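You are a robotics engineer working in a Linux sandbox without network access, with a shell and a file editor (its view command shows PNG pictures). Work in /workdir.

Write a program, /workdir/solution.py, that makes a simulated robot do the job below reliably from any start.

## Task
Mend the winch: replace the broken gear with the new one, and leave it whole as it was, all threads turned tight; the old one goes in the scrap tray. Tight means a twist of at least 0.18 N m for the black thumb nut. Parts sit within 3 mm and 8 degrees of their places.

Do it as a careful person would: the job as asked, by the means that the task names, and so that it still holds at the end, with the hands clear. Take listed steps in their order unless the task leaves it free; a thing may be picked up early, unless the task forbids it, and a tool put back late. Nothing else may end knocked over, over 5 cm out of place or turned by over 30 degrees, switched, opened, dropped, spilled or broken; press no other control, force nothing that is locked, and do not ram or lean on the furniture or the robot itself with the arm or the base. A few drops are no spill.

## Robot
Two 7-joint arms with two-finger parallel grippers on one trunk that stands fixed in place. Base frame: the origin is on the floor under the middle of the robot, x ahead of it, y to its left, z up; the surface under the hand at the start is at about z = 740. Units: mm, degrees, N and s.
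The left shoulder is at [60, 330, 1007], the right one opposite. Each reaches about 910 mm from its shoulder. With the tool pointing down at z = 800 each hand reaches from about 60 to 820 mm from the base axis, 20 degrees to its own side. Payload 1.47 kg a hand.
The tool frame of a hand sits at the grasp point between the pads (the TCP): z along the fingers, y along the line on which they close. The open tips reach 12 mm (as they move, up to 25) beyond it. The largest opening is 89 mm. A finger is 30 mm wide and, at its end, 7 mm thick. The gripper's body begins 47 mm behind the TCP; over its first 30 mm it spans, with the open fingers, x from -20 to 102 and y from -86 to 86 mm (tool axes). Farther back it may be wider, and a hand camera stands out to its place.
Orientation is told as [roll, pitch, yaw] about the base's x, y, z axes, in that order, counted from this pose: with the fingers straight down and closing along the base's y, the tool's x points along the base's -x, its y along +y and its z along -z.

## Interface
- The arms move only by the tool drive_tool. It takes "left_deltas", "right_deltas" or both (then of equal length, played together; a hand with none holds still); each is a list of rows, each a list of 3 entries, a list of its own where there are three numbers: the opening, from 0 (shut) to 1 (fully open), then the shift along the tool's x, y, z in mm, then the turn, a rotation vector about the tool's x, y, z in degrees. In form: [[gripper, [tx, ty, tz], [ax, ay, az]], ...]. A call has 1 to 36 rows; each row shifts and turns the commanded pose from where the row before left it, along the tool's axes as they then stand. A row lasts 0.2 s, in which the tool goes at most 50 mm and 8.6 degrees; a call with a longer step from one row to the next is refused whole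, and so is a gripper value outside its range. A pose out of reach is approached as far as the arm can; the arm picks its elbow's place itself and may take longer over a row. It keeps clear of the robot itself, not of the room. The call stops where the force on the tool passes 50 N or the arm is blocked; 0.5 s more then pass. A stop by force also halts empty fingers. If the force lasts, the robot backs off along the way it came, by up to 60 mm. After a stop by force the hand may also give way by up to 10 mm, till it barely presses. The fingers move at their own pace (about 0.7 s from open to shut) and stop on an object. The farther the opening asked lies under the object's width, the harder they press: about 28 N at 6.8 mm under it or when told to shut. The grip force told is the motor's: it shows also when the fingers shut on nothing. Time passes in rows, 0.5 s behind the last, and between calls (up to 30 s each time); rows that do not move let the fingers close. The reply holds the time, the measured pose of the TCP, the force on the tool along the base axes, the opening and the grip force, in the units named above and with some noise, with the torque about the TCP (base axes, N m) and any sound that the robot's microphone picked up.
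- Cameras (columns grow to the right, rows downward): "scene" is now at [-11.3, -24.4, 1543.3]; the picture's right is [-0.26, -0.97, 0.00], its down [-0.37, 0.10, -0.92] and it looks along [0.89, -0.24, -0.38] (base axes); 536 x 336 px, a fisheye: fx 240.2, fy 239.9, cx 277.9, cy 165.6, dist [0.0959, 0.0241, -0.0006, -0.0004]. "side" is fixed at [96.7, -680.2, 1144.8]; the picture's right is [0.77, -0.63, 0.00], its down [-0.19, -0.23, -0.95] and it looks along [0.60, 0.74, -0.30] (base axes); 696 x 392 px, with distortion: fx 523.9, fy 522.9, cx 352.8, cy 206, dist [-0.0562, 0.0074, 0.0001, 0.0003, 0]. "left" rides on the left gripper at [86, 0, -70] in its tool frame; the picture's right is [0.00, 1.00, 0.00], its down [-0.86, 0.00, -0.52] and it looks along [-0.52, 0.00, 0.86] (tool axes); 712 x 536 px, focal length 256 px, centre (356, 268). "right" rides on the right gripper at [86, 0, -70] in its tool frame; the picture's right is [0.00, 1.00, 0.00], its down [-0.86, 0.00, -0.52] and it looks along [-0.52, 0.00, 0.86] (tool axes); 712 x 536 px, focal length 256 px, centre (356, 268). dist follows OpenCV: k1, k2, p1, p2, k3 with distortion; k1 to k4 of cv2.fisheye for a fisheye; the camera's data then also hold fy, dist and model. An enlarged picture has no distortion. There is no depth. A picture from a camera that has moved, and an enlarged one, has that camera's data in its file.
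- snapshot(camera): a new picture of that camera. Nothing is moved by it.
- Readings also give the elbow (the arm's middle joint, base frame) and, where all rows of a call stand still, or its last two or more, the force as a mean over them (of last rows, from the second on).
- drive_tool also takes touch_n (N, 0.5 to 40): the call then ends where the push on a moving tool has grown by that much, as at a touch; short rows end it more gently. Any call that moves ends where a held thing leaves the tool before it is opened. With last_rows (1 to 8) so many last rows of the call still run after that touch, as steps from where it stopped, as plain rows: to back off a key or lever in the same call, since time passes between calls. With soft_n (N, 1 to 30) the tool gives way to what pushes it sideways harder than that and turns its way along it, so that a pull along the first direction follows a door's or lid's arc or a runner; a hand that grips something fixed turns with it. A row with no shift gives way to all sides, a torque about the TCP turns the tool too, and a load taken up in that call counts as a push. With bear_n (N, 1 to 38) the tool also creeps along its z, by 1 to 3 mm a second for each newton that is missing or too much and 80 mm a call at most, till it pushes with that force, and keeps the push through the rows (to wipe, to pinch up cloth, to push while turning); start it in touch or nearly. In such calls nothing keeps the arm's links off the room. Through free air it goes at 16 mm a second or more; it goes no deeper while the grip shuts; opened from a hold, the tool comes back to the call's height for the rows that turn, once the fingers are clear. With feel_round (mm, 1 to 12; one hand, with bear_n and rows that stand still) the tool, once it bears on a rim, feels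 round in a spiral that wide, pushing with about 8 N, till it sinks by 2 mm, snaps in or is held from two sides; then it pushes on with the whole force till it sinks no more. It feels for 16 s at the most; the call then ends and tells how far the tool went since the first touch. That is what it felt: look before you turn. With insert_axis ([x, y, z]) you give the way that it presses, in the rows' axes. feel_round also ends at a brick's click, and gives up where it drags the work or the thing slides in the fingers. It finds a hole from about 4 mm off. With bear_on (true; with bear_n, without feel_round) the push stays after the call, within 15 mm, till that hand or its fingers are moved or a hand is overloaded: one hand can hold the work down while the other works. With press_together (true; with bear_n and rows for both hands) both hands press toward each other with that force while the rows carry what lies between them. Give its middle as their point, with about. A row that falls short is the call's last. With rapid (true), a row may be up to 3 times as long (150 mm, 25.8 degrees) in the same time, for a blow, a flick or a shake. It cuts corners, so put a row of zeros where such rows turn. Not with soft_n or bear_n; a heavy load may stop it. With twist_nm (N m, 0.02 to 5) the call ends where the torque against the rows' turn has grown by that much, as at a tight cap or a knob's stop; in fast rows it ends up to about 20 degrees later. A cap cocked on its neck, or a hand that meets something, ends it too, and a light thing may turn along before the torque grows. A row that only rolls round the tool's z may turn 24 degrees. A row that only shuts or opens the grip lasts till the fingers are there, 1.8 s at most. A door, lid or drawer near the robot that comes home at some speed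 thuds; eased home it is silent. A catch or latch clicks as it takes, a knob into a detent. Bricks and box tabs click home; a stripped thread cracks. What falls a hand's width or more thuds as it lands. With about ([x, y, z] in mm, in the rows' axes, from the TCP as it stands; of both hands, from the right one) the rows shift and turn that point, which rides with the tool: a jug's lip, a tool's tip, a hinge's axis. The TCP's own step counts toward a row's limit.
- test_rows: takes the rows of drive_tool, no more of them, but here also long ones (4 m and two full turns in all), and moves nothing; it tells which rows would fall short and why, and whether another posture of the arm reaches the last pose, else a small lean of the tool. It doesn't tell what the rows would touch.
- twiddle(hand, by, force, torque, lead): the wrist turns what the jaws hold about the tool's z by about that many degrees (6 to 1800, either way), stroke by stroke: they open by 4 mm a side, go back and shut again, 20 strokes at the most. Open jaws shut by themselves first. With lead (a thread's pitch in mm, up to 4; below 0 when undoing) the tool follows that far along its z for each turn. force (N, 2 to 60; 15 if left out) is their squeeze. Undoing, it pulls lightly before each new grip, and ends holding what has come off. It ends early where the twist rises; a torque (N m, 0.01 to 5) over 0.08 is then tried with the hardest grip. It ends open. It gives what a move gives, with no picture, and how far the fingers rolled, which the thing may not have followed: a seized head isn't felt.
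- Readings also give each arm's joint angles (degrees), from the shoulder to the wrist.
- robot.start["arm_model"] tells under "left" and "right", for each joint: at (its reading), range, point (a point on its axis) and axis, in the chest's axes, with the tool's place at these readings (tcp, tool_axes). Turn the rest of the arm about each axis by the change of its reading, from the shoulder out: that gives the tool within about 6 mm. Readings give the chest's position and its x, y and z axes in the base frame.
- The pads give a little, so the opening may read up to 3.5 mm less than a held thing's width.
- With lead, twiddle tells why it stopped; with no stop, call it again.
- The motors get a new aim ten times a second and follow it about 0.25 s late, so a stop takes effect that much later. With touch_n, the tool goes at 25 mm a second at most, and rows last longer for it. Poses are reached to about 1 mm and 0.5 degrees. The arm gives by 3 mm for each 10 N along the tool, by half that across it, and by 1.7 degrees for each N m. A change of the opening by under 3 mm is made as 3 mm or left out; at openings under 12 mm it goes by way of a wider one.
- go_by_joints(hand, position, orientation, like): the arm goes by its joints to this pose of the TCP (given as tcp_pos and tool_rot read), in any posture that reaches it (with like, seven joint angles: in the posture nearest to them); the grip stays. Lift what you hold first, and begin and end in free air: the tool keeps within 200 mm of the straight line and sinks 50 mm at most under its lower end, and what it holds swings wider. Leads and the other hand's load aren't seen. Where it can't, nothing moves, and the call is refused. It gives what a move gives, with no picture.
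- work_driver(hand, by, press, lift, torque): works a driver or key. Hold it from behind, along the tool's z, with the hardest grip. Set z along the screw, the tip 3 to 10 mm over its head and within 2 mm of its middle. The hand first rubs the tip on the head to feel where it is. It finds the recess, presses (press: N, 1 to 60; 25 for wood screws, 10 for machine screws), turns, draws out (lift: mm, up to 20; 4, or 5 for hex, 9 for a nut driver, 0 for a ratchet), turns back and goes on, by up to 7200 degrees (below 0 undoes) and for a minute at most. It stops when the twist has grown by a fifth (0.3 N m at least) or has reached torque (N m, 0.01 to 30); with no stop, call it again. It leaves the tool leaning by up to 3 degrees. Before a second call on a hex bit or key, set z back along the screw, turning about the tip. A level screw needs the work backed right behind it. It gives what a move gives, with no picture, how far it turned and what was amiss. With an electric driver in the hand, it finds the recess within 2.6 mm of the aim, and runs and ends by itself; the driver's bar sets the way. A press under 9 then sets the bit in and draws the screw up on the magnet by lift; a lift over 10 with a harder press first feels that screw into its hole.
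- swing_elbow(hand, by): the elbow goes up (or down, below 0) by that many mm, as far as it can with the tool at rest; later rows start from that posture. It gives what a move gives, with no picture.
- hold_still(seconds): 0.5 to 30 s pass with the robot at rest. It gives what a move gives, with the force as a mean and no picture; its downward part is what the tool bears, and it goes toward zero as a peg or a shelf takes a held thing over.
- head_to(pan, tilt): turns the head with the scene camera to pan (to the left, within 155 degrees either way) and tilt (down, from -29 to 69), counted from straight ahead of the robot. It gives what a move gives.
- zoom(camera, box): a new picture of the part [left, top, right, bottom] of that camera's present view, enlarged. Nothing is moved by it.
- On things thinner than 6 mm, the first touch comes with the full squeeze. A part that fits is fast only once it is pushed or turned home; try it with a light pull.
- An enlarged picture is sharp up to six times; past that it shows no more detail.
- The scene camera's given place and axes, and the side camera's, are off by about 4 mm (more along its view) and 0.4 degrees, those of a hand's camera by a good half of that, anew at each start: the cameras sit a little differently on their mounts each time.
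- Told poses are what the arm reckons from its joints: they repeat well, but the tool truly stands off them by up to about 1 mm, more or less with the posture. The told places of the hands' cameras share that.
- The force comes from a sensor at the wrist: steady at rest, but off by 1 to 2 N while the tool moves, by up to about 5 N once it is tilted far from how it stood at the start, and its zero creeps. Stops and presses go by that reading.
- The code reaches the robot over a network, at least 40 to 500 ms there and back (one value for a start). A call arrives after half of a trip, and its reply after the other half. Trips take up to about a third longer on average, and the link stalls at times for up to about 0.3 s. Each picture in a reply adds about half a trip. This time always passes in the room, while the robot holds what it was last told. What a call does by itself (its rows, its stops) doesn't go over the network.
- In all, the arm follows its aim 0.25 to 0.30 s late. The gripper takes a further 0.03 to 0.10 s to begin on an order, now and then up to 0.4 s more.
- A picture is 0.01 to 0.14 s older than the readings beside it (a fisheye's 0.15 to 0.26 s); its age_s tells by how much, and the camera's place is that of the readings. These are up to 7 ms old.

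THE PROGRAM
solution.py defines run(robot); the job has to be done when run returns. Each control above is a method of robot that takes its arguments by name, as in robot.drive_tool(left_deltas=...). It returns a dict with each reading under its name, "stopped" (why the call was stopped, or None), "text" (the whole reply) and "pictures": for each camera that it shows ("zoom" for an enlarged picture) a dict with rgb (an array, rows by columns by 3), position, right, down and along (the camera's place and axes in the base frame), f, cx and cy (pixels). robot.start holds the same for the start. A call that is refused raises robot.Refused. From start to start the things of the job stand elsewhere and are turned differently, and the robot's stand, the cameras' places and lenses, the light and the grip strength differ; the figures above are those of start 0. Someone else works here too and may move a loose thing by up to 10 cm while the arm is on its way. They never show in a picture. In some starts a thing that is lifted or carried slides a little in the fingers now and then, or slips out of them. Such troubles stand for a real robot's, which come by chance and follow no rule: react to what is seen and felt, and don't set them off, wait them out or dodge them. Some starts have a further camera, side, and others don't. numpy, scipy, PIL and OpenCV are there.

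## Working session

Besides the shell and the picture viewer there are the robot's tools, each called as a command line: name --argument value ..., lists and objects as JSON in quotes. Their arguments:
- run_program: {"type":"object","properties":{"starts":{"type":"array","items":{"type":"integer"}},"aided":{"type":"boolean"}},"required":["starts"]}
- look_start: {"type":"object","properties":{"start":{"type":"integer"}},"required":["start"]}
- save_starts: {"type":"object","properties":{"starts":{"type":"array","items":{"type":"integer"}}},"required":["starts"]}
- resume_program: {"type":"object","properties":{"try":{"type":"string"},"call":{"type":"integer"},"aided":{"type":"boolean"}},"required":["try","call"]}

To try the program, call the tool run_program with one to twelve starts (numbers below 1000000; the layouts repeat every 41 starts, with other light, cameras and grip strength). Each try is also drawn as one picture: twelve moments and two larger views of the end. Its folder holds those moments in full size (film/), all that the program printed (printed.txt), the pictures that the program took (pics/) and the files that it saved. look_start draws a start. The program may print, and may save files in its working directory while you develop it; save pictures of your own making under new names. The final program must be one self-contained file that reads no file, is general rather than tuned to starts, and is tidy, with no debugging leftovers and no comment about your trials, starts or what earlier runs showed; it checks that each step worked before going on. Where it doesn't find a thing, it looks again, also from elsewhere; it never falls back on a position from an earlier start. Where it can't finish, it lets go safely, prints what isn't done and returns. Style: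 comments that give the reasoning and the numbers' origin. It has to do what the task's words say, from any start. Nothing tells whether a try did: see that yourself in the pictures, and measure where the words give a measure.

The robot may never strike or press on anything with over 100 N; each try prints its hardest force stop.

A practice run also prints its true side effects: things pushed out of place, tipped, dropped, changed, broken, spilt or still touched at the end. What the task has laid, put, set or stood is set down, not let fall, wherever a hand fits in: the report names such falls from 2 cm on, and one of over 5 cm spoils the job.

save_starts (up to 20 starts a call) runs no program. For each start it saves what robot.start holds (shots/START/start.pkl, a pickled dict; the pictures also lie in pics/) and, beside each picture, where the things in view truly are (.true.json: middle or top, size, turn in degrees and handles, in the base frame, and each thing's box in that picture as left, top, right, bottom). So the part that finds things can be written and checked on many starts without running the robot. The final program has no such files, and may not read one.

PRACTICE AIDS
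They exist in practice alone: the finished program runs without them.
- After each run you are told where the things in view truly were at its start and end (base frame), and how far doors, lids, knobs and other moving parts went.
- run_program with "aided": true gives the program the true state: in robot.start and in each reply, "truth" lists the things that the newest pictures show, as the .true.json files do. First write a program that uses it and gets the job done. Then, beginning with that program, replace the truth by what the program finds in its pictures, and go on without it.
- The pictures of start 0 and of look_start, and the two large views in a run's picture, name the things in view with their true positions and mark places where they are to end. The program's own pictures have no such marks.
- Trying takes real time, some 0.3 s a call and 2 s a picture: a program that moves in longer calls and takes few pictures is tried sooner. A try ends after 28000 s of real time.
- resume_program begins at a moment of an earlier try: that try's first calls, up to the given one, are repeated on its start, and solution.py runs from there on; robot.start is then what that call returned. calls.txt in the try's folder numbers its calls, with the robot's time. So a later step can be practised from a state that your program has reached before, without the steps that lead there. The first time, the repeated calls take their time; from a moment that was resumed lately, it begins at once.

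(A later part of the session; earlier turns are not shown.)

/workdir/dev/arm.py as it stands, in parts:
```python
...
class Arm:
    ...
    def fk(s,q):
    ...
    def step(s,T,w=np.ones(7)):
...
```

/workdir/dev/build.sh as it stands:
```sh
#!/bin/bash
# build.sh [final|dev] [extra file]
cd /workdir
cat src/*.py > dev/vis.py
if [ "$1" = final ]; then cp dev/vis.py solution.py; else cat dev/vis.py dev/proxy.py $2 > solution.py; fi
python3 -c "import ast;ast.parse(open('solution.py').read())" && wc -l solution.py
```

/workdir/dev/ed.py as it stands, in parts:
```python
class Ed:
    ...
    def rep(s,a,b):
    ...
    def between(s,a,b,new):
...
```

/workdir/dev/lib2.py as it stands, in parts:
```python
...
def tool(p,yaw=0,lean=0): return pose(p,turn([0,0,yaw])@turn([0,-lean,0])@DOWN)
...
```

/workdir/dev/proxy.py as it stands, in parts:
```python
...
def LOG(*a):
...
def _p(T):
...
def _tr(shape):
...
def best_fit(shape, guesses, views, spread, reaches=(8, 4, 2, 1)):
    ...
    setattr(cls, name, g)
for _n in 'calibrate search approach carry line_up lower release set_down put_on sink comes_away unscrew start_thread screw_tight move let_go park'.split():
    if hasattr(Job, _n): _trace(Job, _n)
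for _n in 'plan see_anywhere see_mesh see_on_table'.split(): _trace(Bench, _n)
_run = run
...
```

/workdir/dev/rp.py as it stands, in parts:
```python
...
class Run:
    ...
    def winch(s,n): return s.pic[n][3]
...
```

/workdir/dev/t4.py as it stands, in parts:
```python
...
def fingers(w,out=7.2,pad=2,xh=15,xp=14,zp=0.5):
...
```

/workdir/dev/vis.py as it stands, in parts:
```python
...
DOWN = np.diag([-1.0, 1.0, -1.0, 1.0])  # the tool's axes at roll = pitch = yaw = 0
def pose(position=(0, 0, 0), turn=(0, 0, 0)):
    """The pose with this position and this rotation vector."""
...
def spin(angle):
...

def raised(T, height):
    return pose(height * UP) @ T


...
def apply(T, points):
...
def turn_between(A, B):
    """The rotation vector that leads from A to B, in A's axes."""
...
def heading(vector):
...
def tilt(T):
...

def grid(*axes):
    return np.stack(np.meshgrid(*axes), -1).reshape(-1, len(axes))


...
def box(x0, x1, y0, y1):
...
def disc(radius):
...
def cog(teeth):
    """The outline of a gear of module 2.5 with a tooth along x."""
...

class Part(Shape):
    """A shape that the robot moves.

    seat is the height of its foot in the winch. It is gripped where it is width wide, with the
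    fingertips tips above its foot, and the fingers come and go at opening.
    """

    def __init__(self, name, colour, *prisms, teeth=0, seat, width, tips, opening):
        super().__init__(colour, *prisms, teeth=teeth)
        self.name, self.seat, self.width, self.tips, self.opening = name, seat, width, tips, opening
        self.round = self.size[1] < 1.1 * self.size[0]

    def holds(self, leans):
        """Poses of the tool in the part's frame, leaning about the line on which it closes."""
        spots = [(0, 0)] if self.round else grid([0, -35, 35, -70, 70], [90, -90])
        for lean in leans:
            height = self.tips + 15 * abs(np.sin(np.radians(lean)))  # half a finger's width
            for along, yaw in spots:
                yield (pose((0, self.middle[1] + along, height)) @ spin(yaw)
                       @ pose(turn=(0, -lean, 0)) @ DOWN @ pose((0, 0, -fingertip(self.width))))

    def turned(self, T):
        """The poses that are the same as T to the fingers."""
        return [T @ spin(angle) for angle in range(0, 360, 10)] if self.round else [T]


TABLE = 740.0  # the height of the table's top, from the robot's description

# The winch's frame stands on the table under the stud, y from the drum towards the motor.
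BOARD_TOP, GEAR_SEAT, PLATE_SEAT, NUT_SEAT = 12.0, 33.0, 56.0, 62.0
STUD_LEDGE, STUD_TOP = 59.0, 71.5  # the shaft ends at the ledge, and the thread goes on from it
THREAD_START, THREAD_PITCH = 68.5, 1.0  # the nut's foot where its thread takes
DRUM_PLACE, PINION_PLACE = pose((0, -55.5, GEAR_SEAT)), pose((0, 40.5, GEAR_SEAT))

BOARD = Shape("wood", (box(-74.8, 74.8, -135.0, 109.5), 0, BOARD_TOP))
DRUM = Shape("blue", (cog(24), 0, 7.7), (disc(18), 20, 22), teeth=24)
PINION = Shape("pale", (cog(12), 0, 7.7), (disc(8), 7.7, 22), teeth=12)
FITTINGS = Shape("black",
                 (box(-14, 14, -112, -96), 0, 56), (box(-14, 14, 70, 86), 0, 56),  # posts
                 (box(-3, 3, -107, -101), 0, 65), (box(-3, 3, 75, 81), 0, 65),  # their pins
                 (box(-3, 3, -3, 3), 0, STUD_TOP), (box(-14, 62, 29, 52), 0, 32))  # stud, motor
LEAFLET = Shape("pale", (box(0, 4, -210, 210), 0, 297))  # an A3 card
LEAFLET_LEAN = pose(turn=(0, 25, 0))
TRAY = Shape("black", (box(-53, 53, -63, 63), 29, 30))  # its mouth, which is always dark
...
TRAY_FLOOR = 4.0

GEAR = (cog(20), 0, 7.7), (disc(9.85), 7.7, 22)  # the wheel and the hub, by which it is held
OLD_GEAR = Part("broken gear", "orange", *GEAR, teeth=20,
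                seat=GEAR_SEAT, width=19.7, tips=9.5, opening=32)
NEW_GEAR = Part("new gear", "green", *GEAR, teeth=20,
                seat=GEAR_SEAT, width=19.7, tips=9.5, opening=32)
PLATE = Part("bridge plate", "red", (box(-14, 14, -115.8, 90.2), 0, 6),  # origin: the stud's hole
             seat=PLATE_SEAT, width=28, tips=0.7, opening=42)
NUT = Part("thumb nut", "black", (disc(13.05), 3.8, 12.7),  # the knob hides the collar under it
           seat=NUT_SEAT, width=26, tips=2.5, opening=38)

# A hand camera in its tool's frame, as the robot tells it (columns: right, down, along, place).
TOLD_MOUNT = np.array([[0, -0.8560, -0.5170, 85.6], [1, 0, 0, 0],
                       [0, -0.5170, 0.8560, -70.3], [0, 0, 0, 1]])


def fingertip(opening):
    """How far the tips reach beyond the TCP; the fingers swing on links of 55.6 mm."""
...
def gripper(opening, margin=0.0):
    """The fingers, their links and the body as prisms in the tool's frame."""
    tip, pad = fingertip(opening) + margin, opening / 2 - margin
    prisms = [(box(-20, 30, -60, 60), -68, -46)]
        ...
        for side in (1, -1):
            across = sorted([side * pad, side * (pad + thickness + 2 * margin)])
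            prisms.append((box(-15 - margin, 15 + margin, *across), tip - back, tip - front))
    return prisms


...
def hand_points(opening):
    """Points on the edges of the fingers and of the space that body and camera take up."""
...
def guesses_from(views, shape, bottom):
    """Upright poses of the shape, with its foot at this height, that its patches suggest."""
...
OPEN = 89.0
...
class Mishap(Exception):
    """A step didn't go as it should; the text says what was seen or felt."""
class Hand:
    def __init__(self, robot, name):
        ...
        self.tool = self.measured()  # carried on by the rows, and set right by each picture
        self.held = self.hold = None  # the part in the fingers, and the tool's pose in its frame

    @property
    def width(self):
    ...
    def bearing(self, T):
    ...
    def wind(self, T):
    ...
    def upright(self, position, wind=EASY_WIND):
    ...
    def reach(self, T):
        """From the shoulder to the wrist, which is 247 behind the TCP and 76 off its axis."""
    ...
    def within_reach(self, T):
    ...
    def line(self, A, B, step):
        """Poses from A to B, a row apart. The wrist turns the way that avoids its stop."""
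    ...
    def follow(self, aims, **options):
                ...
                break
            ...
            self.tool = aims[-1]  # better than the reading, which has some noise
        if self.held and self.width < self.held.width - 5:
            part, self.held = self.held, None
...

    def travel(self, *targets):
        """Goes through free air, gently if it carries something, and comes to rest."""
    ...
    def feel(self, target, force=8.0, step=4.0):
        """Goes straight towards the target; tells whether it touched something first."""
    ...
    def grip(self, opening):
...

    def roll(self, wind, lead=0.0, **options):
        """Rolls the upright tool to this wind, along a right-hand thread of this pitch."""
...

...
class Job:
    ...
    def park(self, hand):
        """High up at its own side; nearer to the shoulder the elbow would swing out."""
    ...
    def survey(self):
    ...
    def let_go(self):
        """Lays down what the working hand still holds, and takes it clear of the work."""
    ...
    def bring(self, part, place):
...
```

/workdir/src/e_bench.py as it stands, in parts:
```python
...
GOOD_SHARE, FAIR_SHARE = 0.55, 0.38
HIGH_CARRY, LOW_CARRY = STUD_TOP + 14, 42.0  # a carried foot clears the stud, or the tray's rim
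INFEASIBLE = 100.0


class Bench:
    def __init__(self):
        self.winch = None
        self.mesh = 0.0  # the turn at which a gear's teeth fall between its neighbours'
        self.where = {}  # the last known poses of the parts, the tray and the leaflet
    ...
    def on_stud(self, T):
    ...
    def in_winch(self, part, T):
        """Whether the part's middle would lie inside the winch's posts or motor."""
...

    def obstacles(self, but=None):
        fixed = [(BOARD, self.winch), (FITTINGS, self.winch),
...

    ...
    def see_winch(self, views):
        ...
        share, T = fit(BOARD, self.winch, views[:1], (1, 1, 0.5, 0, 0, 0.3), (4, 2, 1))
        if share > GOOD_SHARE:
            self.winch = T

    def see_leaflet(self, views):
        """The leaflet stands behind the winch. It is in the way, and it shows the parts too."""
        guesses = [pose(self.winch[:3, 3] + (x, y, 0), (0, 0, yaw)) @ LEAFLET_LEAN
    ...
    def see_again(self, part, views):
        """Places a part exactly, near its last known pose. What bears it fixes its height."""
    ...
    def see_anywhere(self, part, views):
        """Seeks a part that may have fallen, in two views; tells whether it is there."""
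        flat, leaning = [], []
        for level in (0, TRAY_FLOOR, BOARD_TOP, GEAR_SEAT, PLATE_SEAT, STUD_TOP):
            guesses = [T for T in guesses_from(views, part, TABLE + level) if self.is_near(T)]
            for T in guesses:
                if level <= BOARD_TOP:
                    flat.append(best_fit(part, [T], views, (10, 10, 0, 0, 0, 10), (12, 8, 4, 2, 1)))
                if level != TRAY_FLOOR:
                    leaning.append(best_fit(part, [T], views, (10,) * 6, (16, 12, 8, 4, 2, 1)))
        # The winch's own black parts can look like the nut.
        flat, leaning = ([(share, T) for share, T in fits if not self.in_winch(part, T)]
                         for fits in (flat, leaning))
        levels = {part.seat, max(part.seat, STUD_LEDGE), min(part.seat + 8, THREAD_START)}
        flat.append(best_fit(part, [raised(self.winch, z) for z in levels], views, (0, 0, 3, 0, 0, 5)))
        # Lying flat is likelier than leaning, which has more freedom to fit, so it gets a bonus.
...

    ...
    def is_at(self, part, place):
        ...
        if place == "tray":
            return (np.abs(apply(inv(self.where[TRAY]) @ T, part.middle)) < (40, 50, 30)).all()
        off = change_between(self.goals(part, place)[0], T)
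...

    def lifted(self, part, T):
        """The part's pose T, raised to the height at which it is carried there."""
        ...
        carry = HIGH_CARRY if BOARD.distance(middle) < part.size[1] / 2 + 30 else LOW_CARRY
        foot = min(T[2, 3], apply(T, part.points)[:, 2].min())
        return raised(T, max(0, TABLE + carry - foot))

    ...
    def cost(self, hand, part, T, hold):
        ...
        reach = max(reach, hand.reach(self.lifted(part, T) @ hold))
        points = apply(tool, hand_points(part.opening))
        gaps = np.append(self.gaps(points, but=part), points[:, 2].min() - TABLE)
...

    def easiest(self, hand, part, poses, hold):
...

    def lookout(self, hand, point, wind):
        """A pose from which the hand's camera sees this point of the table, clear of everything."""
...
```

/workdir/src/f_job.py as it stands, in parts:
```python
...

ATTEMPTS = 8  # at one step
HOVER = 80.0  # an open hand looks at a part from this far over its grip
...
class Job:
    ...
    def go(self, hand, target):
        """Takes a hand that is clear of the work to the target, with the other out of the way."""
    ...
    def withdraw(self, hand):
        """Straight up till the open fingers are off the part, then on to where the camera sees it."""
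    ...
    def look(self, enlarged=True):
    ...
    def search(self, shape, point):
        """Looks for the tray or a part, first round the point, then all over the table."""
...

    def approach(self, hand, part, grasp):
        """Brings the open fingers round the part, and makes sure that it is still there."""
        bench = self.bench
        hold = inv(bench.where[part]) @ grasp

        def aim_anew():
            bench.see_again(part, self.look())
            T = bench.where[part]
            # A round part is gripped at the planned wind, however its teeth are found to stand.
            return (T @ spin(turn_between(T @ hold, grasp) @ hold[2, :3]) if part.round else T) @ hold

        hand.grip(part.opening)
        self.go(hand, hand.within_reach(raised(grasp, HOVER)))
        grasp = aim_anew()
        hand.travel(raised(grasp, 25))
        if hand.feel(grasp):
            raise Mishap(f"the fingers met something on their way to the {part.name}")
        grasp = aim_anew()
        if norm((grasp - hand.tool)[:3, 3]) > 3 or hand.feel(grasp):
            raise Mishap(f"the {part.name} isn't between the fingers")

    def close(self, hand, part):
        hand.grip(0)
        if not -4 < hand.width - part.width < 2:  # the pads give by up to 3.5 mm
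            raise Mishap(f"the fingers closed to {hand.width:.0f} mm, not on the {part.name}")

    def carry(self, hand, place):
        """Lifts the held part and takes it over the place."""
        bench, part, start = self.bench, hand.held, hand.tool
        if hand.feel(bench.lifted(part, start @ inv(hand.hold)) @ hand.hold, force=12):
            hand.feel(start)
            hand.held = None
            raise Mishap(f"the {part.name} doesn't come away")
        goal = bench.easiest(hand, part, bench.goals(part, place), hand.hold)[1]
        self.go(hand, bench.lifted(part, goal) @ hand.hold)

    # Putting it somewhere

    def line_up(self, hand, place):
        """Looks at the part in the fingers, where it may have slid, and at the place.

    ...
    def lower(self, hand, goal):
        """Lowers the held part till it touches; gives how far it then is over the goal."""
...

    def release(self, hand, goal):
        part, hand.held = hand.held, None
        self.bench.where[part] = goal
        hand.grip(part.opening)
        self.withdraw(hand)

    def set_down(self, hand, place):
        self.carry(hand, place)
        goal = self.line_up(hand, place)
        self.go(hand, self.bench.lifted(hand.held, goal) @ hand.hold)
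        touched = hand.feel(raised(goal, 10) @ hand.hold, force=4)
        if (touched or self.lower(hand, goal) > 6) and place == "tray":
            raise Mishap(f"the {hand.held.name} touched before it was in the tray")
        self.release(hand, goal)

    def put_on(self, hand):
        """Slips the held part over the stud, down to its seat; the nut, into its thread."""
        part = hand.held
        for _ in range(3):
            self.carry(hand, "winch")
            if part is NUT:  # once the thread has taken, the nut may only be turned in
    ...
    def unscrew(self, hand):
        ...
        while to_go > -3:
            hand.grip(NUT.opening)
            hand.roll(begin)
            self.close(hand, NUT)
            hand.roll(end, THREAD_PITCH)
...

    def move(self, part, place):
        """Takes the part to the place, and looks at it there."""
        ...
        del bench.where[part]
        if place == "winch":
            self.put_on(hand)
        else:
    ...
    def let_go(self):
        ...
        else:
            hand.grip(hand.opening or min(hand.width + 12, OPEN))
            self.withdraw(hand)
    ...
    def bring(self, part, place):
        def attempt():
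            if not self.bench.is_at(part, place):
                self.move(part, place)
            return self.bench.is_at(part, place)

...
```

```bash
cd /workdir && cat dev/arm.py dev/t13.py dev/ed.py dev/rp.py dev/helpers.py dev/stats.py dev/rs.sh dev/ctx.sh dev/x_elbow.py; ls runs | tail -30
```

```text
from helpers import *
st,_=start(0)
class Arm:
    def __init__(s,name,st=st):
        m=st['arm_model'][name]; s.at=np.array(m['at']); s.p=np.array(m['point'])+[0,0,1007]; s.a=np.array(m['axis']); s.q=s.at.copy()
        s.T0=np.eye(4); s.T0[:3,3]=np.array(m['tcp'])+[0,0,1007]; s.T0[:3,:3]=Rotation.from_matrix(np.array(m['tool_axes']).T).as_matrix(); s.rng=np.array(m['range'])
    def fk(s,q):
        M=np.eye(4); P=[];A=[]
        for p,a,d in zip(s.p,s.a,q-s.at):
            P.append(apply(M,p)); A.append(M[:3,:3]@a); M=M@pose(p)@pose(turn=a/norm(a)*d)@pose(-p)
        return M@s.T0,np.array(P),np.array(A)
    def step(s,T,w=np.ones(7)):
        for i in range(3):
            M,P,A=s.fk(s.q); e=change_between(M,T); e[3:]=np.radians(e[3:])
            J=np.vstack([np.cross(A,M[:3,3]-P).T,A.T])/w
            s.q=s.q+np.degrees(np.linalg.pinv(J)@e/w)
    @property
    def elbow(s): return s.fk(s.q)[1][3]
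if __name__=='__main__':
    class R: start=st
    h=Hand(R,'left'); a=Arm('left'); cur=a.fk(a.q)[0]
    Y=lambda p,y: placed(spin(y)@DOWN,p)
    for Ts,obs in (([Y((531,-18,900),8),Y((617,-18,900),8)],(249,194,1192,-143)),([Y((617,-18,900),63)],(243,182,1189,-91)),([Y((617,-18,900),118)],(236,166,1182,-39)),([Y((531,-18,900),118),Y((340,330,1030),40)],(-43,512,1219,-110)),
        ([Y((531,-11,903),90),Y((647,-11,903),90)],(259,167,1157,-69)),([Y((645,-13,851),90),Y((531,-13,851),90),Y((464,65,851),90)],(130,236,1281,-65)),([Y((338,330,1028),40)],(-36,523,1212,-108)),([Y((531,310,853),41),Y((664,310,853),41)],(268,438,1190,-114)),([Y((662,306,816),41),Y((531,306,816),41),Y((531,0,860),91),Y((548,0,860),91)],(290,324,1196,-31))):
        for T in Ts:
            for x in h.line(cur,T,10): a.step(x)
            cur=T
        print(a.elbow,a.q,obs)
from rp import *
r=Run('013_start1'); print(r.n, r.pic[111][0])
ims=[]
for n in (111,115):
    v=r.view(n); sh,T=best_fit(OLD_GEAR,[pose((595.4,0,773))],[r.view(n-1),v],(0.5,0.5,3,.5,.5,5)); print(sh,T[:3,3]); ims.append(drawm(v,OLD_GEAR,T)); print(ims[-1].shape)
sheet(ims,2)
class Ed:
    def __init__(s,name): s.p='/workdir/src/'+name+'.py'; s.s=open(s.p).read()
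    def rep(s,a,b):
        assert s.s.count(a)==1,(a,s.s.count(a)); s.s=s.s.replace(a,b); open(s.p,'w').write(s.s)
    def between(s,a,b,new):
        i=s.s.index(a); j=s.s.index(b,i); s.s=s.s[:i]+new+s.s[j:]; open(s.p,'w').write(s.s)
"""Replay helper: views of a run by my log's call number."""
from helpers import *
import re
class Run:
    def __init__(s,name):
        s.dir='/workdir/runs/'+name; s.lines=open(s.dir+'/log.txt').read().split('\n')
        files=sorted(f for f in glob.glob(s.dir+'/pics/*.png') if not os.path.basename(f).startswith('000'))
        files.sort(key=lambda f:int(os.path.basename(f).split('_')[0]))
        s.pic={}; mount={'l':TOLD_MOUNT,'r':TOLD_MOUNT}; w={'l':89,'r':89}; k=0; cal=None; winch=None
        for l in s.lines:
            m=re.search(r'#(\d+) ([lr]) .* w ([\d.]+) q7',l)
            if m: w[m[2]]=float(m[3])
            m=re.search(r'> calibrate (.)',l)
            if m: cal=m[1]
            m=re.search(r'^\s*[\d.]+\s+mount \[(.*?)\]',l)
            if m: mount[cal]=nudged(TOLD_MOUNT,np.array(m[1].split(),float))
            m=re.search(r'(?:winch|FIT board share \S+) \[(.*?)\] yaw (\S+)',l)
            if m and ('mount' in l or 'FIT board' in l): winch=pose(np.array(m[1].split(),float),(0,0,float(m[2])))
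            m=re.search(r'#(\d+) (snapshot|zoom) (.)',l)
            if m and k<len(files): s.pic[int(m[1])]=(files[k],m[3],w[m[3]],winch); k+=1
        s.mount=mount; s.n=(k,len(files))
    def view(s,n):
        f,h,w,_=s.pic[n]; return View(load(f),s.mount[h],w)
    def winch(s,n): return s.pic[n][3]
def drawm(view,shape,T,scale=1):
    im=draw(view,[],scale); M=inv(view.camera)@T
    P,p,n=view.outline(shape,M)
    for a in p: cv2.circle(im,tuple(np.int32(np.round((a+.5)*scale-.5))),1,(0,0,255),-1)
    span=max(2.0,view.focal/max(norm(apply(M,shape.middle)),80))
    P,e,n,c=view.match(shape,M,span)
    for a in e: cv2.circle(im,tuple(np.int32(np.round((a+.5)*scale-.5))),1,(0,255,255),-1)
    return im
def fits(r,pat):
    """(zoom or snapshot call number, share, pose, line) of logged fits that match."""
    out=[]; last=None
    for l in r.lines:
        m=re.search(r'#(\d+) (zoom|snapshot)',l)
        if m: last=int(m[1])
        m=re.search(r'share (\S+) \[(.*?)\] yaw (\S+)',l)
        if m and re.search(pat,l): out.append((last,float(m[1]),pose(np.array(m[2].split(),float),(0,0,float(m[3]))),l))
    return out
import json, glob, pickle, os, cv2, numpy as np
from vis import *
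np.set_printoptions(precision=1, suppress=True, linewidth=200)
def load(path):
    p = json.load(open(path[:-4]+'.json')); p['rgb'] = cv2.imread(path)[..., ::-1].copy(); return p
def draw(view, items, scale=1):
    im = cv2.resize(np.clip(view.rgb*1.3, 0, 255).astype(np.uint8)[..., ::-1], None, fx=scale, fy=scale, interpolation=cv2.INTER_CUBIC)
    h=cv2.resize(view.hidden,None,fx=scale,fy=scale,interpolation=cv2.INTER_NEAREST)>0; im[h]=im[h]*.75+[40,0,0]
    for shape, T in items:
        if T is None: continue
        P, p, n = view.outline(shape, inv(view.camera)@T)
        for a in p: cv2.circle(im, tuple(np.int32(np.round((a+.5)*scale-.5))), 1 if scale>1 else 0, (0, 255, 255), -1)
    return im
def sheet(ims,cols,out='/workdir/dev/m.png',scale=1):
    ims=list(ims)
    while len(ims)%cols: ims.append(np.zeros_like(ims[0]))
    im=np.vstack([np.hstack(ims[i:i+cols]) for i in range(0,len(ims),cols)]); cv2.imwrite(out,cv2.resize(im,None,fx=scale,fy=scale,interpolation=cv2.INTER_AREA))
def start(s):
    st = pickle.load(open('/workdir/shots/%s/start.pkl' % s, 'rb'))
    th={t['name']:t for n in('left','right','scene') for t in json.load(open(f'/workdir/shots/{s}/pics/000_{n}.true.json'))['things']}
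    return st,th
import re,sys,glob,collections,numpy as np
S=collections.defaultdict(list); low=collections.defaultdict(list); ev=collections.Counter(); el=[]
for pre in sys.argv[1:]:
  for d in sorted(glob.glob('/workdir/runs/%s_start*'%pre)):
    name=d.split('/')[-1]; cur=''; best=None; ymax=0
    for l in open(d+'/log.txt'):
        m=re.search(r'> move (.*)',l)
        if m: cur=m[1].strip()
        m=re.search(r'FIT (\w+) (.*?) n \d+ share ([\d.]+)',l)
        if m and m[1]!='see_anywhere': S[m[1],m[2]].append((float(m[3]),name))
        m=re.search(r'FIT board share ([\d.]+)',l)
        if m: S['see_winch','board'].append((float(m[1]),name))
        m=re.search(r'< lower (\S+)',l)
        if m: low[cur].append(round(float(m[1]),1))
        if 'feel_round' in l: ev['feel_round',cur]+=1
        if '< sink False' in l or '< start_thread False' in l or '< screw_tight False' in l or '< calibrate False' in l or '< see_on_table False' in l or '< see_anywhere False' in l: print(name,cur,l.strip()[:60])
        m=re.search(r'#\d+ l .* el \[(.*?)\]',l)
        if m: ymax=max(ymax,int(m[1].split(',')[1]))
        m=re.search(r'F \[(.*?)\]',l)
        if m and np.linalg.norm(np.array(m[1].split(','),float))>9: print(name,'FORCE',re.sub(r' q7.*','',l.strip())[:170])
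        if 'fingers rolled' in l: ev[re.sub(r"'fingers rolled: \S+', ",'',l[l.index("['fingers"):].strip())]+=1
    el.append(ymax)
for k,v in sorted(S.items()):
    v.sort(); print(k,len(v),'median %.2f'%v[len(v)//2][0],' '.join('%.2f(%s)'%(a,b.replace('_start','/')) for a,b in v[:4]))
for k,v in low.items(): print(k,sorted(v))
for k,v in ev.items(): print(k,v)
print('left elbow ymax',el)
#!/bin/bash
# rs.sh prefix : short report for runs
for d in /workdir/runs/$1_start*; do echo "== $(basename $d)"; grep -h '!!!\|Traceback\|Error\|leant\|sound\|blocked' $d/log.txt | sed 's/ F \[.*el \[[^]]*\]//' | cut -c1-220; done
#!/bin/bash
# ctx.sh run before after
grep -v "see_anywhere.* share 0\.[0-4]" /workdir/runs/$1/log.txt | grep -v "snapshot\|zoom\|FIT board\|> park" | awk '/FIT see_anywhere/{n++; if(n>2) next} !/FIT see_anywhere/{n=0} {print}' | grep -B$2 -A$3 '!!!' | sed 's/ Tz \S*//; s/ q7.*el \[[^]]*\]//; s/; the commanded.*//' | cut -c1-${4:-215}
def _run(robot):
    h=Hand(robot,'left')
    def show(tag):
        r=h.reading; print(tag, r['time_s'], r['left_tcp_pos'], r['left_tool_rot'], 'el', r['left_elbow'], 'q', r['left_joint angles'], 'off', change_between(h.aim,h.measured())); 
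    def swing(by):
        try:
            h.reading=robot.swing_elbow(hand='left',by=by); print(h.reading['text'].split('\n')[-3:]); show('swing %d'%by)
        except robot.Refused as e: print('refused',e)
    show('start')
    swing(100)
    h.travel(h.upright((531,-18,900)));show('a')
    swing(100)
    h.travel(h.upright((531,-18,900),150));show('b')
    h.travel(h.upright((340,330,1030)));show('park')
    swing(100)
    h.follow([h.aim]);show('still')
    h.travel(h.upright((531,310,880)));show('c')
    swing(30)
    h.travel(h.upright((531,0,880),120));show('d')
    swing(-60)
    swing(200)
    h.follow([h.aim]);show('still')
    h.travel(h.upright((420,330,1030)));show('park2')
    swing(100)
    h.travel(h.upright((531,0,880),120));show('d')
    h.travel(h.upright((420,330,1030)));show('park2')
    h.travel(h.upright((531,0,880),120));show('d')
    h.travel(h.upright((696,0,853),120));show('far')
    swing(100)
    h.travel(h.upright((696,0,853),120));show('far')
    h.travel(h.upright((700,0,853),120));show('far700')
    h.travel(h.upright((706,0,853),120));show('far706')
    h.travel(h.upright((696,0,853),120));show('far')
    h.travel(h.upright((696,0,853),280));show('far280')
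    h.travel(h.upright((696,0,853),40));show('far40')
010_start13
011_start0
012_start0
013_start0
013_start1
013_start5
014_start13
014_start16
014_start18
014_start19
014_start2
014_start22
014_start23
014_start26
014_start27
014_start3
014_start8
014_start9
015_start10
015_start11
015_start12
015_start14
015_start15
015_start17
015_start20
015_start21
015_start24
015_start4
015_start6
015_start7
```

```bash
cd /workdir/dev && cp -r ../src ../src_v1 && cat > t14.py <<'E'
from arm import *
class R: start=st
print(Arm('left').rng)
for name in ('left','right'):
  h=Hand(R,name)
  for d in (340,380,420,460,500,540,580,620):
   for off in (-40,0,40):
    a=Arm(name); cur=a.fk(a.q)[0]
    b=-35*h.side
    P=h.shoulder*(1,1,0)+spin(b)[:3,0]*d+(0,0,765)
    L=lambda lean,z=0: pose(P+(0,0,z))@spin(b+off)@pose(turn=(0,-lean,0))@spin(180)@DOWN
    out=[]
    for T in (L(0,130),L(62,80),L(62),L(62,40),L(-25,40),L(-25)):
        for x in h.line(cur,T,10): a.step(x)
        cur=T; M,Pp,A=a.fk(a.q)
        out.append((a.q.round().astype(int),Pp[5].round(),h.reach(T)))
    print(name,d,off,'62:',out[2][0],'wrist',out[2][1],'%.0f'%out[2][2],' -25:',out[5][0],'%.0f'%out[5][2])
E
python3 t14.py
```

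```text
[[-175.  175.]
 [-116.  118.]
 [-175.  175.]
 [  -3.  181.]
 [-175.  175.]
 [ -95.  178.]
 [-175.  175.]]
left 340 -40 62: [ 105  -54 -108  158  101   12 -190] wrist [304. 315. 947.] 188  -25: [ 184  -60 -121  109  123  -78 -162] 355
left 340 0 62: [  58   63  -17  166    6 -107   22] wrist [149. 302. 819.] 168  -25: [-11  23  46 132 -19  59  15] 376
left 340 40 62: [-25 -72 120 171  -4 -12 116] wrist [131. 186. 910.] 188  -25: [ 12  14  16 137  12  51  23] 355
left 380 -40 62: [  58   22  -46  157  115   73 -166] wrist [306. 284. 946.] 218  -25: [ 67  21 -25 129  -6  53 -29] 394
left 380 0 62: [ 52  56 -14 162   2 -98  15] wrist [175. 272. 816.] 206  -25: [ 30  22   5 124  -2  59   2] 416
left 380 40 62: [-33 -80 109 162 -38 -16 139] wrist [177. 145. 932.] 218  -25: [ -5  23  33 129   2  53  32] 394
left 420 -40 62: [  40   21  -26  150  115   65 -165] wrist [337. 261. 946.] 251  -25: [ 64  27 -24 119  -4  56 -32] 434
left 420 0 62: [ 43  51  -7 158   0 -90   7] wrist [202. 242. 814.] 245  -25: [ 47  28 -13 114   6  63  -5] 456
left 420 40 62: [  16   24   39  151 -117   70  162] wrist [219.  96. 945.] 251  -25: [ -9  31  39 119  -6  57  39] 434
left 460 -40 62: [  29   23  -12  143  115   59 -163] wrist [368. 238. 945.] 286  -25: [ 61  33 -22 110  -3  60 -33] 473
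left 460 0 62: [ 35  49   0 152   0 -83   0] wrist [229. 212. 814.] 283  -25: [ 35  34   0 104   0  67   0] 496
left 460 40 62: [  40   23   14  143 -115   60  163] wrist [252.  73. 945.] 286  -25: [  8  33  23 110   2  60  34] 473
left 500 -40 62: [  21   26   -2  136  114   54 -161] wrist [398. 215. 944.] 321  -25: [ 58  39 -20  99  -2  65 -34] 513
left 500 0 62: [ 35  48   0 146   0 -76   0] wrist [262. 189. 814.] 313  -25: [35 41  0 92  0 72  0] 536
left 500 40 62: [  56   27   -5  135 -113   51  162] wrist [284.  50. 945.] 321  -25: [17 38 15 99  5 65 32] 513
left 540 -40 62: [  14   31    7  128  112   48 -159] wrist [428. 192. 943.] 357  -25: [ 55  46 -19  86  -1  70 -36] 553
left 540 0 62: [ 26  49   9 139   1 -69  -8] wrist [289. 157. 814.] 345  -25: [ 44  49 -13  78  10  79  -6] 576
left 540 40 62: [  73   34  -25  127 -109   40  162] wrist [317.  27. 945.] 357  -25: [22 45 10 86  7 70 31] 553
left 580 -40 62: [   9   36   15  119  109   42 -156] wrist [458. 168. 942.] 394  -25: [ 53  54 -19  71   1  76 -37] 592
left 580 0 62: [ 21  51  16 132   2 -63 -14] wrist [318. 127. 816.] 379  -25: [ 45  60 -19  60  15  88  -7] 616
left 580 40 62: [ 95  53 -54 117 -98  16 165] wrist [351.   1. 946.] 394  -25: [24 53  9 71  7 77 33] 592
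left 620 -40 62: [   5   42   21  111  104   36 -153] wrist [486. 145. 940.] 431  -25: [ 49  66 -20  49   3  86 -38] 632
left 620 0 62: [ 18  54  20 124   4 -58 -19] wrist [348.  99. 817.] 414  -25: [37 61 -4 56  3 88 -2] 656
left 620 40 62: [103  77 -69 118 -35  -7 120] wrist [363.  22. 915.] 431  -25: [26 65  8 49  7 87 34] 632
right 340 -40 62: [   3   24   58  163 -113   79  168] wrist [ 155. -135.  946.] 188  -25: [ 27  14   1 137  17  52  20] 355
right 340 0 62: [   1   67   25  167   -9 -106  -34] wrist [ 112. -243.  825.] 168  -25: [ 78  22 -43 132  17  58 -14] 376
right 340 40 62: [  96  -71 -124  170   -9  -12 -106] wrist [ 214. -317.  899.] 188  -25: [ 69  15 -26 137  -9  51 -26] 355
right 380 -40 62: [  38   17   21  156 -112   64  169] wrist [ 188. -110.  947.] 218  -25: [ 27  19   2 128  16  55  22] 394
right 380 0 62: [ -1  63  29 163  -5 -97 -34] wrist [ 144. -220.  825.] 206  -25: [ 23  22  13 124  -5  60   4] 416
right 380 40 62: [ 105  -74 -119  165   -1  -15 -107] wrist [ 247. -294.  900.] 218  -25: [ 85  26 -44 129   5  53 -38] 394
right 420 -40 62: [  57   19   -1  149 -112   57  168] wrist [220. -89. 946.] 251  -25: [ 31  25  -3 119  17  58  21] 434
right 420 0 62: [  7  56  25 158  -2 -90 -24] wrist [ 181. -208.  819.] 245  -25: [  5  32  32 114 -17  65  13] 456
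right 420 40 62: [ 112  -79 -111  157   22  -16 -122] wrist [ 290. -265.  916.] 251  -25: [ 187  -31 -143  118  -34   65   -9] 434
right 460 -40 62: [  76   25  -22  142 -111   47  168] wrist [253. -66. 946.] 286  -25: [ 34  31  -6 109  19  63  22] 473
right 460 0 62: [ 52  50 -16 152   0 -83  14] wrist [ 241. -226.  816.] 283  -25: [ 18  36  19 103 -11  68   8] 496
right 460 40 62: [  67   33  -49  145  121   76 -155] wrist [ 358. -237.  942.] 286  -25: [ 93  53 -60 108  31  67 -57] 473
right 500 -40 62: [ 107   48  -58  132 -106   20  176] wrist [287. -32. 948.] 321  -25: [33 37 -4 98 18 67 24] 513
right 500 0 62: [ 15  50  20 146   1 -76 -17] wrist [ 251. -170.  817.] 313  -25: [ 57  45 -29  91  19  75 -13] 536
right 500 40 62: [  53   31  -35  137  119   68 -155] wrist [ 390. -214.  941.] 321  -25: [ 80  50 -49  98  22  68 -50] 513
right 540 -40 62: [116  76 -61 136  15 -13  79] wrist [272. -75. 868.] 357  -25: [ 42  46 -17  85  26  74  20] 553
right 540 0 62: [ -9  65  47 139   5 -71 -46] wrist [ 272. -115.  834.] 345  -25: [ 395 -611    0 -392 -360 -231 -720] 576
right 540 40 62: [  49   34  -29  129  119   64 -152] wrist [ 419. -191.  940.] 357  -25: [ 74  56 -46  86  22  73 -50] 553
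right 580 -40 62: [110  78 -57 126  38 -10  56] wrist [293. -39. 843.] 394  -25: [ 46  56 -27  70  35  83  19] 592
right 580 0 62: [  58   33  -21  127  178   39 -166] wrist [375. -88. 946.] 379  -25: [ -505   615  1780 -2522   329 -1203 -2019] 616
right 580 40 62: [  47   38  -27  121  118   62 -148] wrist [ 447. -168.  938.] 394  -25: [ 68  63 -46  70  25  80 -49] 592
right 620 -40 62: [105  82 -58 115  49  -6  45] wrist [321.  -6. 833.] 431  -25: [ 43  69 -32  47  41  94  22] 632
right 620 0 62: [  81   48  -45  118  172   37 -140] wrist [384. -44. 932.] 414  -25: [ -75  199  102 -182 -125  201   25] 656
right 620 40 62: [  46   42  -25  113  118   60 -143] wrist [ 475. -145.  935.] 431  -25: [ 59  73 -46  48  27  90 -47] 632
```

```bash
cd /workdir/dev && cat > e1.py <<'E'
from ed import Ed
a=Ed('a_geom')
a.rep('''def raised(T, height):''','''def leant(angle):
    """A turn that leans the z axis towards -x."""
    return pose(turn=(0, -angle, 0))


def raised(T, height):''')
a.rep('''def grid(*axes):''','''def has_turned_over(T):
    return tilt(T) > 45


def grid(*axes):''')
k=Ed('b_kit')
k.between('class Part(Shape):','TABLE = 740.0','''class Part(Shape):
    """A shape that the robot moves.

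    seat is the height of its foot in the winch. It is gripped where it is width wide, with the
    fingertips tips above its foot.
    """

    def __init__(self, name, colour, *prisms, teeth=0, seat, width, tips):
        super().__init__(colour, *prisms, teeth=teeth)
        self.name, self.seat, self.width, self.tips = name, seat, width, tips
        self.round = self.size[1] < 1.1 * self.size[0]

    def span(self, T):
        """Its width between the fingers: a part that has turned over is taken by its rim."""
        return self.size[0] if has_turned_over(T) else self.width

    def foot(self, T):
        return apply(T, self.points)[:, 2].min()

    def resting(self, T, point):
        """The pose that is turned like T and rests on the point's level, with its middle there."""
        return pose(np.subtract(point, (*apply(T, self.middle)[:2], self.foot(T)))) @ T

    def holds(self, leans):
        """Poses of the tool in the part's frame, leaning about the line on which it closes."""
        spots = [(0, 0)] if self.round else grid([0, -35, 35, -70, 70], [90, -90])
        for lean in leans:
            height = self.tips + HALF_FINGER * abs(np.sin(np.radians(lean)))
            for along, yaw in spots:
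                yield (pose((0, self.middle[1] + along, height)) @ spin(yaw) @ leant(lean)
                       @ DOWN @ pose((0, 0, -fingertip(self.width))))

    def turned(self, T):
        """The poses that are the same as T to the fingers."""
        return [T @ spin(angle) for angle in range(0, 360, 10)] if self.round else [T]

    def by_rim(self, T, yaw, lean):
        """The tool's pose at the rim of a round part, pointing along yaw, the camera on top.

        The part's waist lies a little inside the fingers' ends, and as near to their middle as
        it can with their lower corner 1 mm over the table.
        """
        _, bottom, top = self.prisms[0]
        waist, inside = apply(T, (0, 0, (bottom + top) / 2)), self.size[0] / 8
        room = waist[2] - self.foot(T) - 1 - inside * np.cos(np.radians(lean))
        aside = max(0, HALF_FINGER - room / np.sin(np.radians(lean))) if lean else 0
        return (pose(waist) @ spin(yaw) @ leant(lean) @ spin(180) @ DOWN
                @ pose((aside, 0, inside - fingertip(self.size[0]))))


''')
k.rep('LEAFLET_LEAN = pose(turn=(0, 25, 0))','LEAFLET_LEAN = leant(-25)')
k.between('GEAR = (cog(20)','# A hand camera','''GEAR = (cog(20), 0, 7.7), (disc(9.85), 7.7, 22)  # the wheel and the hub, by which it is held
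OLD_GEAR = Part("broken gear", "orange", *GEAR, teeth=20, seat=GEAR_SEAT, width=19.7, tips=9.5)
NEW_GEAR = Part("new gear", "green", *GEAR, teeth=20, seat=GEAR_SEAT, width=19.7, tips=9.5)
PLATE = Part("bridge plate", "red", (box(-14, 14, -115.8, 90.2), 0, 6),  # origin: the stud's hole
             seat=PLATE_SEAT, width=28, tips=0.7)
NUT = Part("thumb nut", "black", (disc(13.05), 3.8, 12.7), (disc(7), 0, 3.8),  # knob and collar
           seat=NUT_SEAT, width=26, tips=2.5)

# A round part that has turned over rests on its rim, on rim and hub, or upside down.
OVERTURNED = [spin(yaw) @ leant(lean) for yaw, lean in grid(range(0, 360, 45), (90, 141))]
OVERTURNED.append(leant(180))

HALF_FINGER = 15.0
PLAY = 12.5  # the fingers come and go this much wider than the part

''')
k.rep('''            prisms.append((box(-15 - margin, 15 + margin, *across), tip - back, tip - front))''',
'''            prisms.append((box(-half, half, *across), tip - back, tip - front))''')
k.rep('''    tip, pad = fingertip(opening) + margin, opening / 2 - margin''','''    tip, pad, half = fingertip(opening) + margin, opening / 2 - margin, HALF_FINGER + margin''')

h=Ed('d_hand')
h.rep('''        self.held = self.hold = None  # the part in the fingers, and the tool's pose in its frame
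''','''        self.held = self.hold = None  # the part in the fingers, and the tool's pose in its frame
        self.span, self.by_rim = OPEN - PLAY, False  # how wide that part is, and where it is held
''')
h.rep('if self.held and self.width < self.held.width - 5:','if self.held and self.width < self.span - 5:')
h.rep('''    def roll(self, wind''','''    def open(self):
        self.grip(self.span + PLAY)

    def close(self):
        self.grip(0)
        if not -4 < self.width - self.span < 2:  # the pads give by up to 3.5 mm
            raise Mishap(f"the fingers closed to {self.width:.0f} mm, not to {self.span:.0f}")

    def roll(self, wind''')

b=Ed('e_bench')
b.rep('''    def obstacles(self, but=None):''','''    def floor(self, point):
        """The height over the table of what a part at this point lies on."""
        if BOARD.distance(apply(inv(self.winch), [point]) * (1, 1, 0)) <= 0:
            return BOARD_TOP
        return TRAY_FLOOR if TRAY in self.where and self.in_tray(point) else 0

    def in_tray(self, point):
        return (np.abs(apply(inv(self.where[TRAY]), point)) < (45, 55, 35)).all()

    def obstacles(self, but=None):''')
b.rep('''        if share > GOOD_SHARE:
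            self.winch = T
''','''        if share > GOOD_SHARE:
            self.where.update({part: T @ inv(self.winch) @ there
                               for part, there in self.where.items() if self.on_stud(there)})
            self.winch = T
''')
b.between('''        flat, leaning = [], []''','''        levels = {part.seat''','''        flat, leaning = [], []
        for level in (0, TRAY_FLOOR, BOARD_TOP, GEAR_SEAT, PLATE_SEAT, STUD_TOP):
            for T in filter(self.is_near, guesses_from(views, part, TABLE + level)):
                if level == self.floor(apply(T, part.middle)):
                    rests = [part.resting(turn, T[:3, 3]) for turn in OVERTURNED if part.round]
                    flat += [best_fit(part, guesses, views, (10, 10, 0, 0, 0, 20), (12, 8, 4, 2, 1))
                             for guesses in ([T], rests) if guesses]
                if level != TRAY_FLOOR:
                    leaning.append(best_fit(part, [T], views, (10,) * 6, (16, 12, 8, 4, 2, 1)))
        # The winch's own black parts can look like the nut.
        flat, leaning = ([(share, T) for share, T in fits if not self.in_winch(part, T)]
                         for fits in (flat, leaning))
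''')
b.rep('''            return (np.abs(apply(inv(self.where[TRAY]) @ T, part.middle)) < (40, 50, 30)).all()''','''            return self.in_tray(apply(T, part.middle))''')
b.rep('''        foot = min(T[2, 3], apply(T, part.points)[:, 2].min())
        return raised(T, max(0, TABLE + carry - foot))''','''        return raised(T, max(0, TABLE + carry - part.foot(T)))''')
b.rep('hand_points(part.opening)','hand_points(part.span(T) + PLAY)')
b.rep('''    def lookout(self, hand, point, wind):''','''    def tipped(self, hand, part, hold):
        """The cost and the pose at which a part held by its rim is laid down, nearer to upright.

        It then lies as a low grip needs it: at that distance, its top towards the shoulder.
        """
        lean = min(TIP_LEAN, tilt(inv(hold) @ DOWN))
        options = []
        for yaw in -hand.side * np.arange(0, 46, 5):
            spot = apply(pose((*hand.shoulder[:2], TABLE)) @ spin(yaw), (LOW_GRIP_RANGE, 0, 0))
            T = part.resting(spin(yaw) @ leant(-lean) @ spin(180) @ DOWN @ inv(hold), spot)
            holds = hold, inv(T) @ part.by_rim(T, yaw, LOW_LEAN)
            options.append((sum(self.cost(hand, part, raised(T, 5), hold) for hold in holds), T))
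        return min(options, key=first)

    def plan_tipping(self, hands, part):
        """The (hand, the tool's pose at the part) that rights a round part the most, or None.

        A low grip gives it a quarter turn; a grip from above serves to lay it ready for that.
        """
        T, plans = self.where[part], []
        for hand in hands:
            distance = norm((T[:3, 3] - hand.shoulder)[:2])
            upside_down = hand.bearing(T) + np.arange(0, 360, 30)
            for yaw in upside_down if tilt(T) > 170 else [heading(-T[:3, 2])]:
                ready = abs(distance - LOW_GRIP_RANGE) < 50 and (yaw - hand.bearing(T) + 12) % 360 < 24
                for lean in (LOW_LEAN, 0) if ready else (0,):
                    grasp = part.by_rim(T, yaw, lean)
                    hold = inv(T) @ grasp
                    cost = self.cost(hand, part, T, hold) + self.tipped(hand, part, hold)[0]
                    plans.append((cost - lean / 2, hand, grasp))
        cost, *plan = min(plans, key=first)
        return plan if cost < INFEASIBLE else None

    def lookout(self, hand, point, wind):''')
b.rep('''INFEASIBLE = 100.0
''','''INFEASIBLE = 100.0

# A part that has turned over is righted on the table. The hand takes it leaning back as far as
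# the wrist allows, which it does at this distance from the shoulder, and lays it down leaning
# forward as far as the camera allows.
LOW_LEAN, LOW_GRIP_RANGE, TIP_LEAN = 62.0, 500.0, 25.0
''')

f=Ed('f_job')
f.rep('ATTEMPTS = 8  # at one step','ATTEMPTS = 12  # at one step')
f.between('    def approach(self','    def carry(self','''    def approach(self, hand, part, grasp):
        """Brings the open fingers round the part, and makes sure that it is still there."""
        bench = self.bench
        hold = inv(bench.where[part]) @ grasp

        def aim_anew(see_part):
            views = self.look()
            if see_part:
                bench.see_again(part, views)
            T = bench.where[part]
            # A round part is gripped at the planned wind, however its teeth are found to stand.
            return (T @ spin(turn_between(T @ hold, grasp) @ hold[2, :3]) if part.round else T) @ hold

        hand.span, hand.by_rim = part.span(bench.where[part]), has_turned_over(bench.where[part])
        hand.open()
        self.go(hand, hand.within_reach(raised(grasp, HOVER)))
        grasp = aim_anew(see_part=True)
        hand.travel(raised(grasp, 25))
        touched = hand.feel(grasp)  # at the very end, that is the table: stay 1 mm higher then
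        if touched and (hand.tool - grasp)[2, 3] > 5:
            raise Mishap(f"the fingers met something on their way to the {part.name}")
        grasp = raised(aim_anew(see_part=not bench.on_stud(bench.where[part])), 1.0 * touched)
        if norm((grasp - hand.tool)[:2, 3]) > 3 or hand.feel(grasp):
            raise Mishap(f"the {part.name} isn't between the fingers")

    def take(self, hand, part, grasp):
        bench = self.bench
        self.approach(hand, part, grasp)
        hand.hold = inv(bench.where[part]) @ hand.tool
        if part is NUT and bench.on_stud(bench.where[NUT]):
            self.unscrew(hand)
        else:
            hand.close()
        hand.held = part
        del bench.where[part]

    def lift(self, hand):
        part, start = hand.held, hand.tool
        if hand.feel(self.bench.lifted(part, start @ inv(hand.hold)) @ hand.hold, force=12):
            hand.feel(start)
            hand.held, self.bench.where[part] = None, start @ inv(hand.hold)
            raise Mishap(f"the {part.name} doesn't come away")

''')
f.between('''        bench, part, start = self.bench, hand.held, hand.tool
        if hand.feel(bench.lifted''','''        goal = bench.easiest(hand''','''        bench, part = self.bench, hand.held
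        self.lift(hand)
''')
f.between('    def release(self','    def put_on(self','''    def release(self, hand, goal):
        self.bench.where[hand.held], hand.held = goal, None
        hand.open()
        self.withdraw(hand)

    def set_down(self, hand, place):
        bench, part = self.bench, hand.held
        if hand.by_rim:
            self.lift(hand)
            goal = bench.tipped(hand, part, hand.hold)[1]
        else:
            self.carry(hand, place)
            goal = self.line_up(hand, place)
        self.go(hand, bench.lifted(part, goal) @ hand.hold)
        touched = hand.feel(raised(goal, 10) @ hand.hold, force=4)
        if (touched or self.lower(hand, goal) > 6) and place == "tray":
            raise Mishap(f"the {part.name} touched before it was in the tray")
        self.release(hand, goal)

''')
f.s=f.s.replace('hand.grip(NUT.opening)','hand.open()').replace('self.close(hand, NUT)','hand.close()'); f.rep('ATTEMPTS = 12','ATTEMPTS = 12')
f.between('''    def move(self, part, place):''','''        if place == "winch":
            self.put_on''','''    def tip_up(self, part):
        """Turns a round part some way back towards upright, and sees how it then lies."""
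        plan = self.bench.plan_tipping(self.hands, part)
        if plan is None:
            raise Mishap(f"no hand can get at the {part.name}")
        hand, grasp = plan
        # The wrist has to be wound before it leans, or it flips over.
        self.go(hand, self.bench.lookout(hand, grasp[:3, 3], hand.wind(grasp)))
        self.take(hand, part, grasp)
        self.set_down(hand, "table")
        self.search(part, self.bench.where[part][:3, 3])

    def move(self, part, place):
        """Takes the part to the place, and looks at it there."""
        bench = self.bench
        # A part that lies awkwardly goes to the free table first, where any grip will do.
        plan = bench.plan(self.hands, part, place)
        if plan is None:
            plan, place = self.plan(part, "table"), "table"
        hand, grasp = plan
        self.take(hand, part, grasp)
''')
f.rep('''            hand.grip(hand.opening or min(hand.width + 12, OPEN))''','''            hand.grip(hand.opening or min(hand.width + PLAY, OPEN))''')
f.rep('''            if not self.bench.is_at(part, place):
                self.move(part, place)
            return''','''            if self.bench.is_at(part, place):
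                return True
            if part.round and has_turned_over(self.bench.where[part]):
                self.tip_up(part)
            else:
                self.move(part, place)
            return''')
E
python3 e1.py && sed -i "s/let_go park'.split()/let_go park tip_up take drag'.split()/; s/'plan see_anywhere/'plan plan_tipping see_anywhere/" proxy.py && grep -n "opening" ../src/f_job.py ../src/e_bench.py; ./build.sh dev
```

```text
../src/f_job.py:363:            hand.grip(hand.opening or min(hand.width + PLAY, OPEN))
1361 solution.py
```

```bash
cd /workdir/dev && cat > x_flip.py <<'E'
def _flip(job, part, rounds, hand):
    global has_turned_over
    bench = job.bench
    for lean in (0,) + (62,) * rounds:
        T = bench.where[part]
        yaw = heading(T[:3, 2]) if lean and 45 < tilt(T) < 170 else hand.bearing(T)
        grasp = part.by_rim(T, yaw, lean)
        LOG('FLIP', part.name, lean, _p(T))
        job.go(hand, bench.lookout(hand, grasp[:3, 3], hand.wind(grasp)))
        keep, has_turned_over = has_turned_over, lambda T: True
        try: job.take(hand, part, grasp)
        finally: has_turned_over = keep
        job.set_down(hand, "table")
        job.search(part, bench.where[part][:3, 3])
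        LOG('FLIPPED', _p(bench.where[part]), _tr(part))
def _run(robot):
    job = Job(robot); job.survey(); job.bring(NUT, "table")
    hand = job.hands[int(robot.start['left_tcp_pos'][0] * 10) % 2]
    for part in (NUT, NEW_GEAR):
        try: _flip(job, part, 2, hand)
        except Mishap as m:
            LOG('FLIP FAILED', m); job.let_go(); job.search(part, job.hand.tool[:3, 3])
        job.bring(part, "table")
        LOG('RIGHTED', _p(job.bench.where[part]), _tr(part))
        if part is NUT: job.move(NUT, "table")
    job.park(job.hand)
E
./build.sh dev dev/x_flip.py
```

```text
1387 solution.py
```

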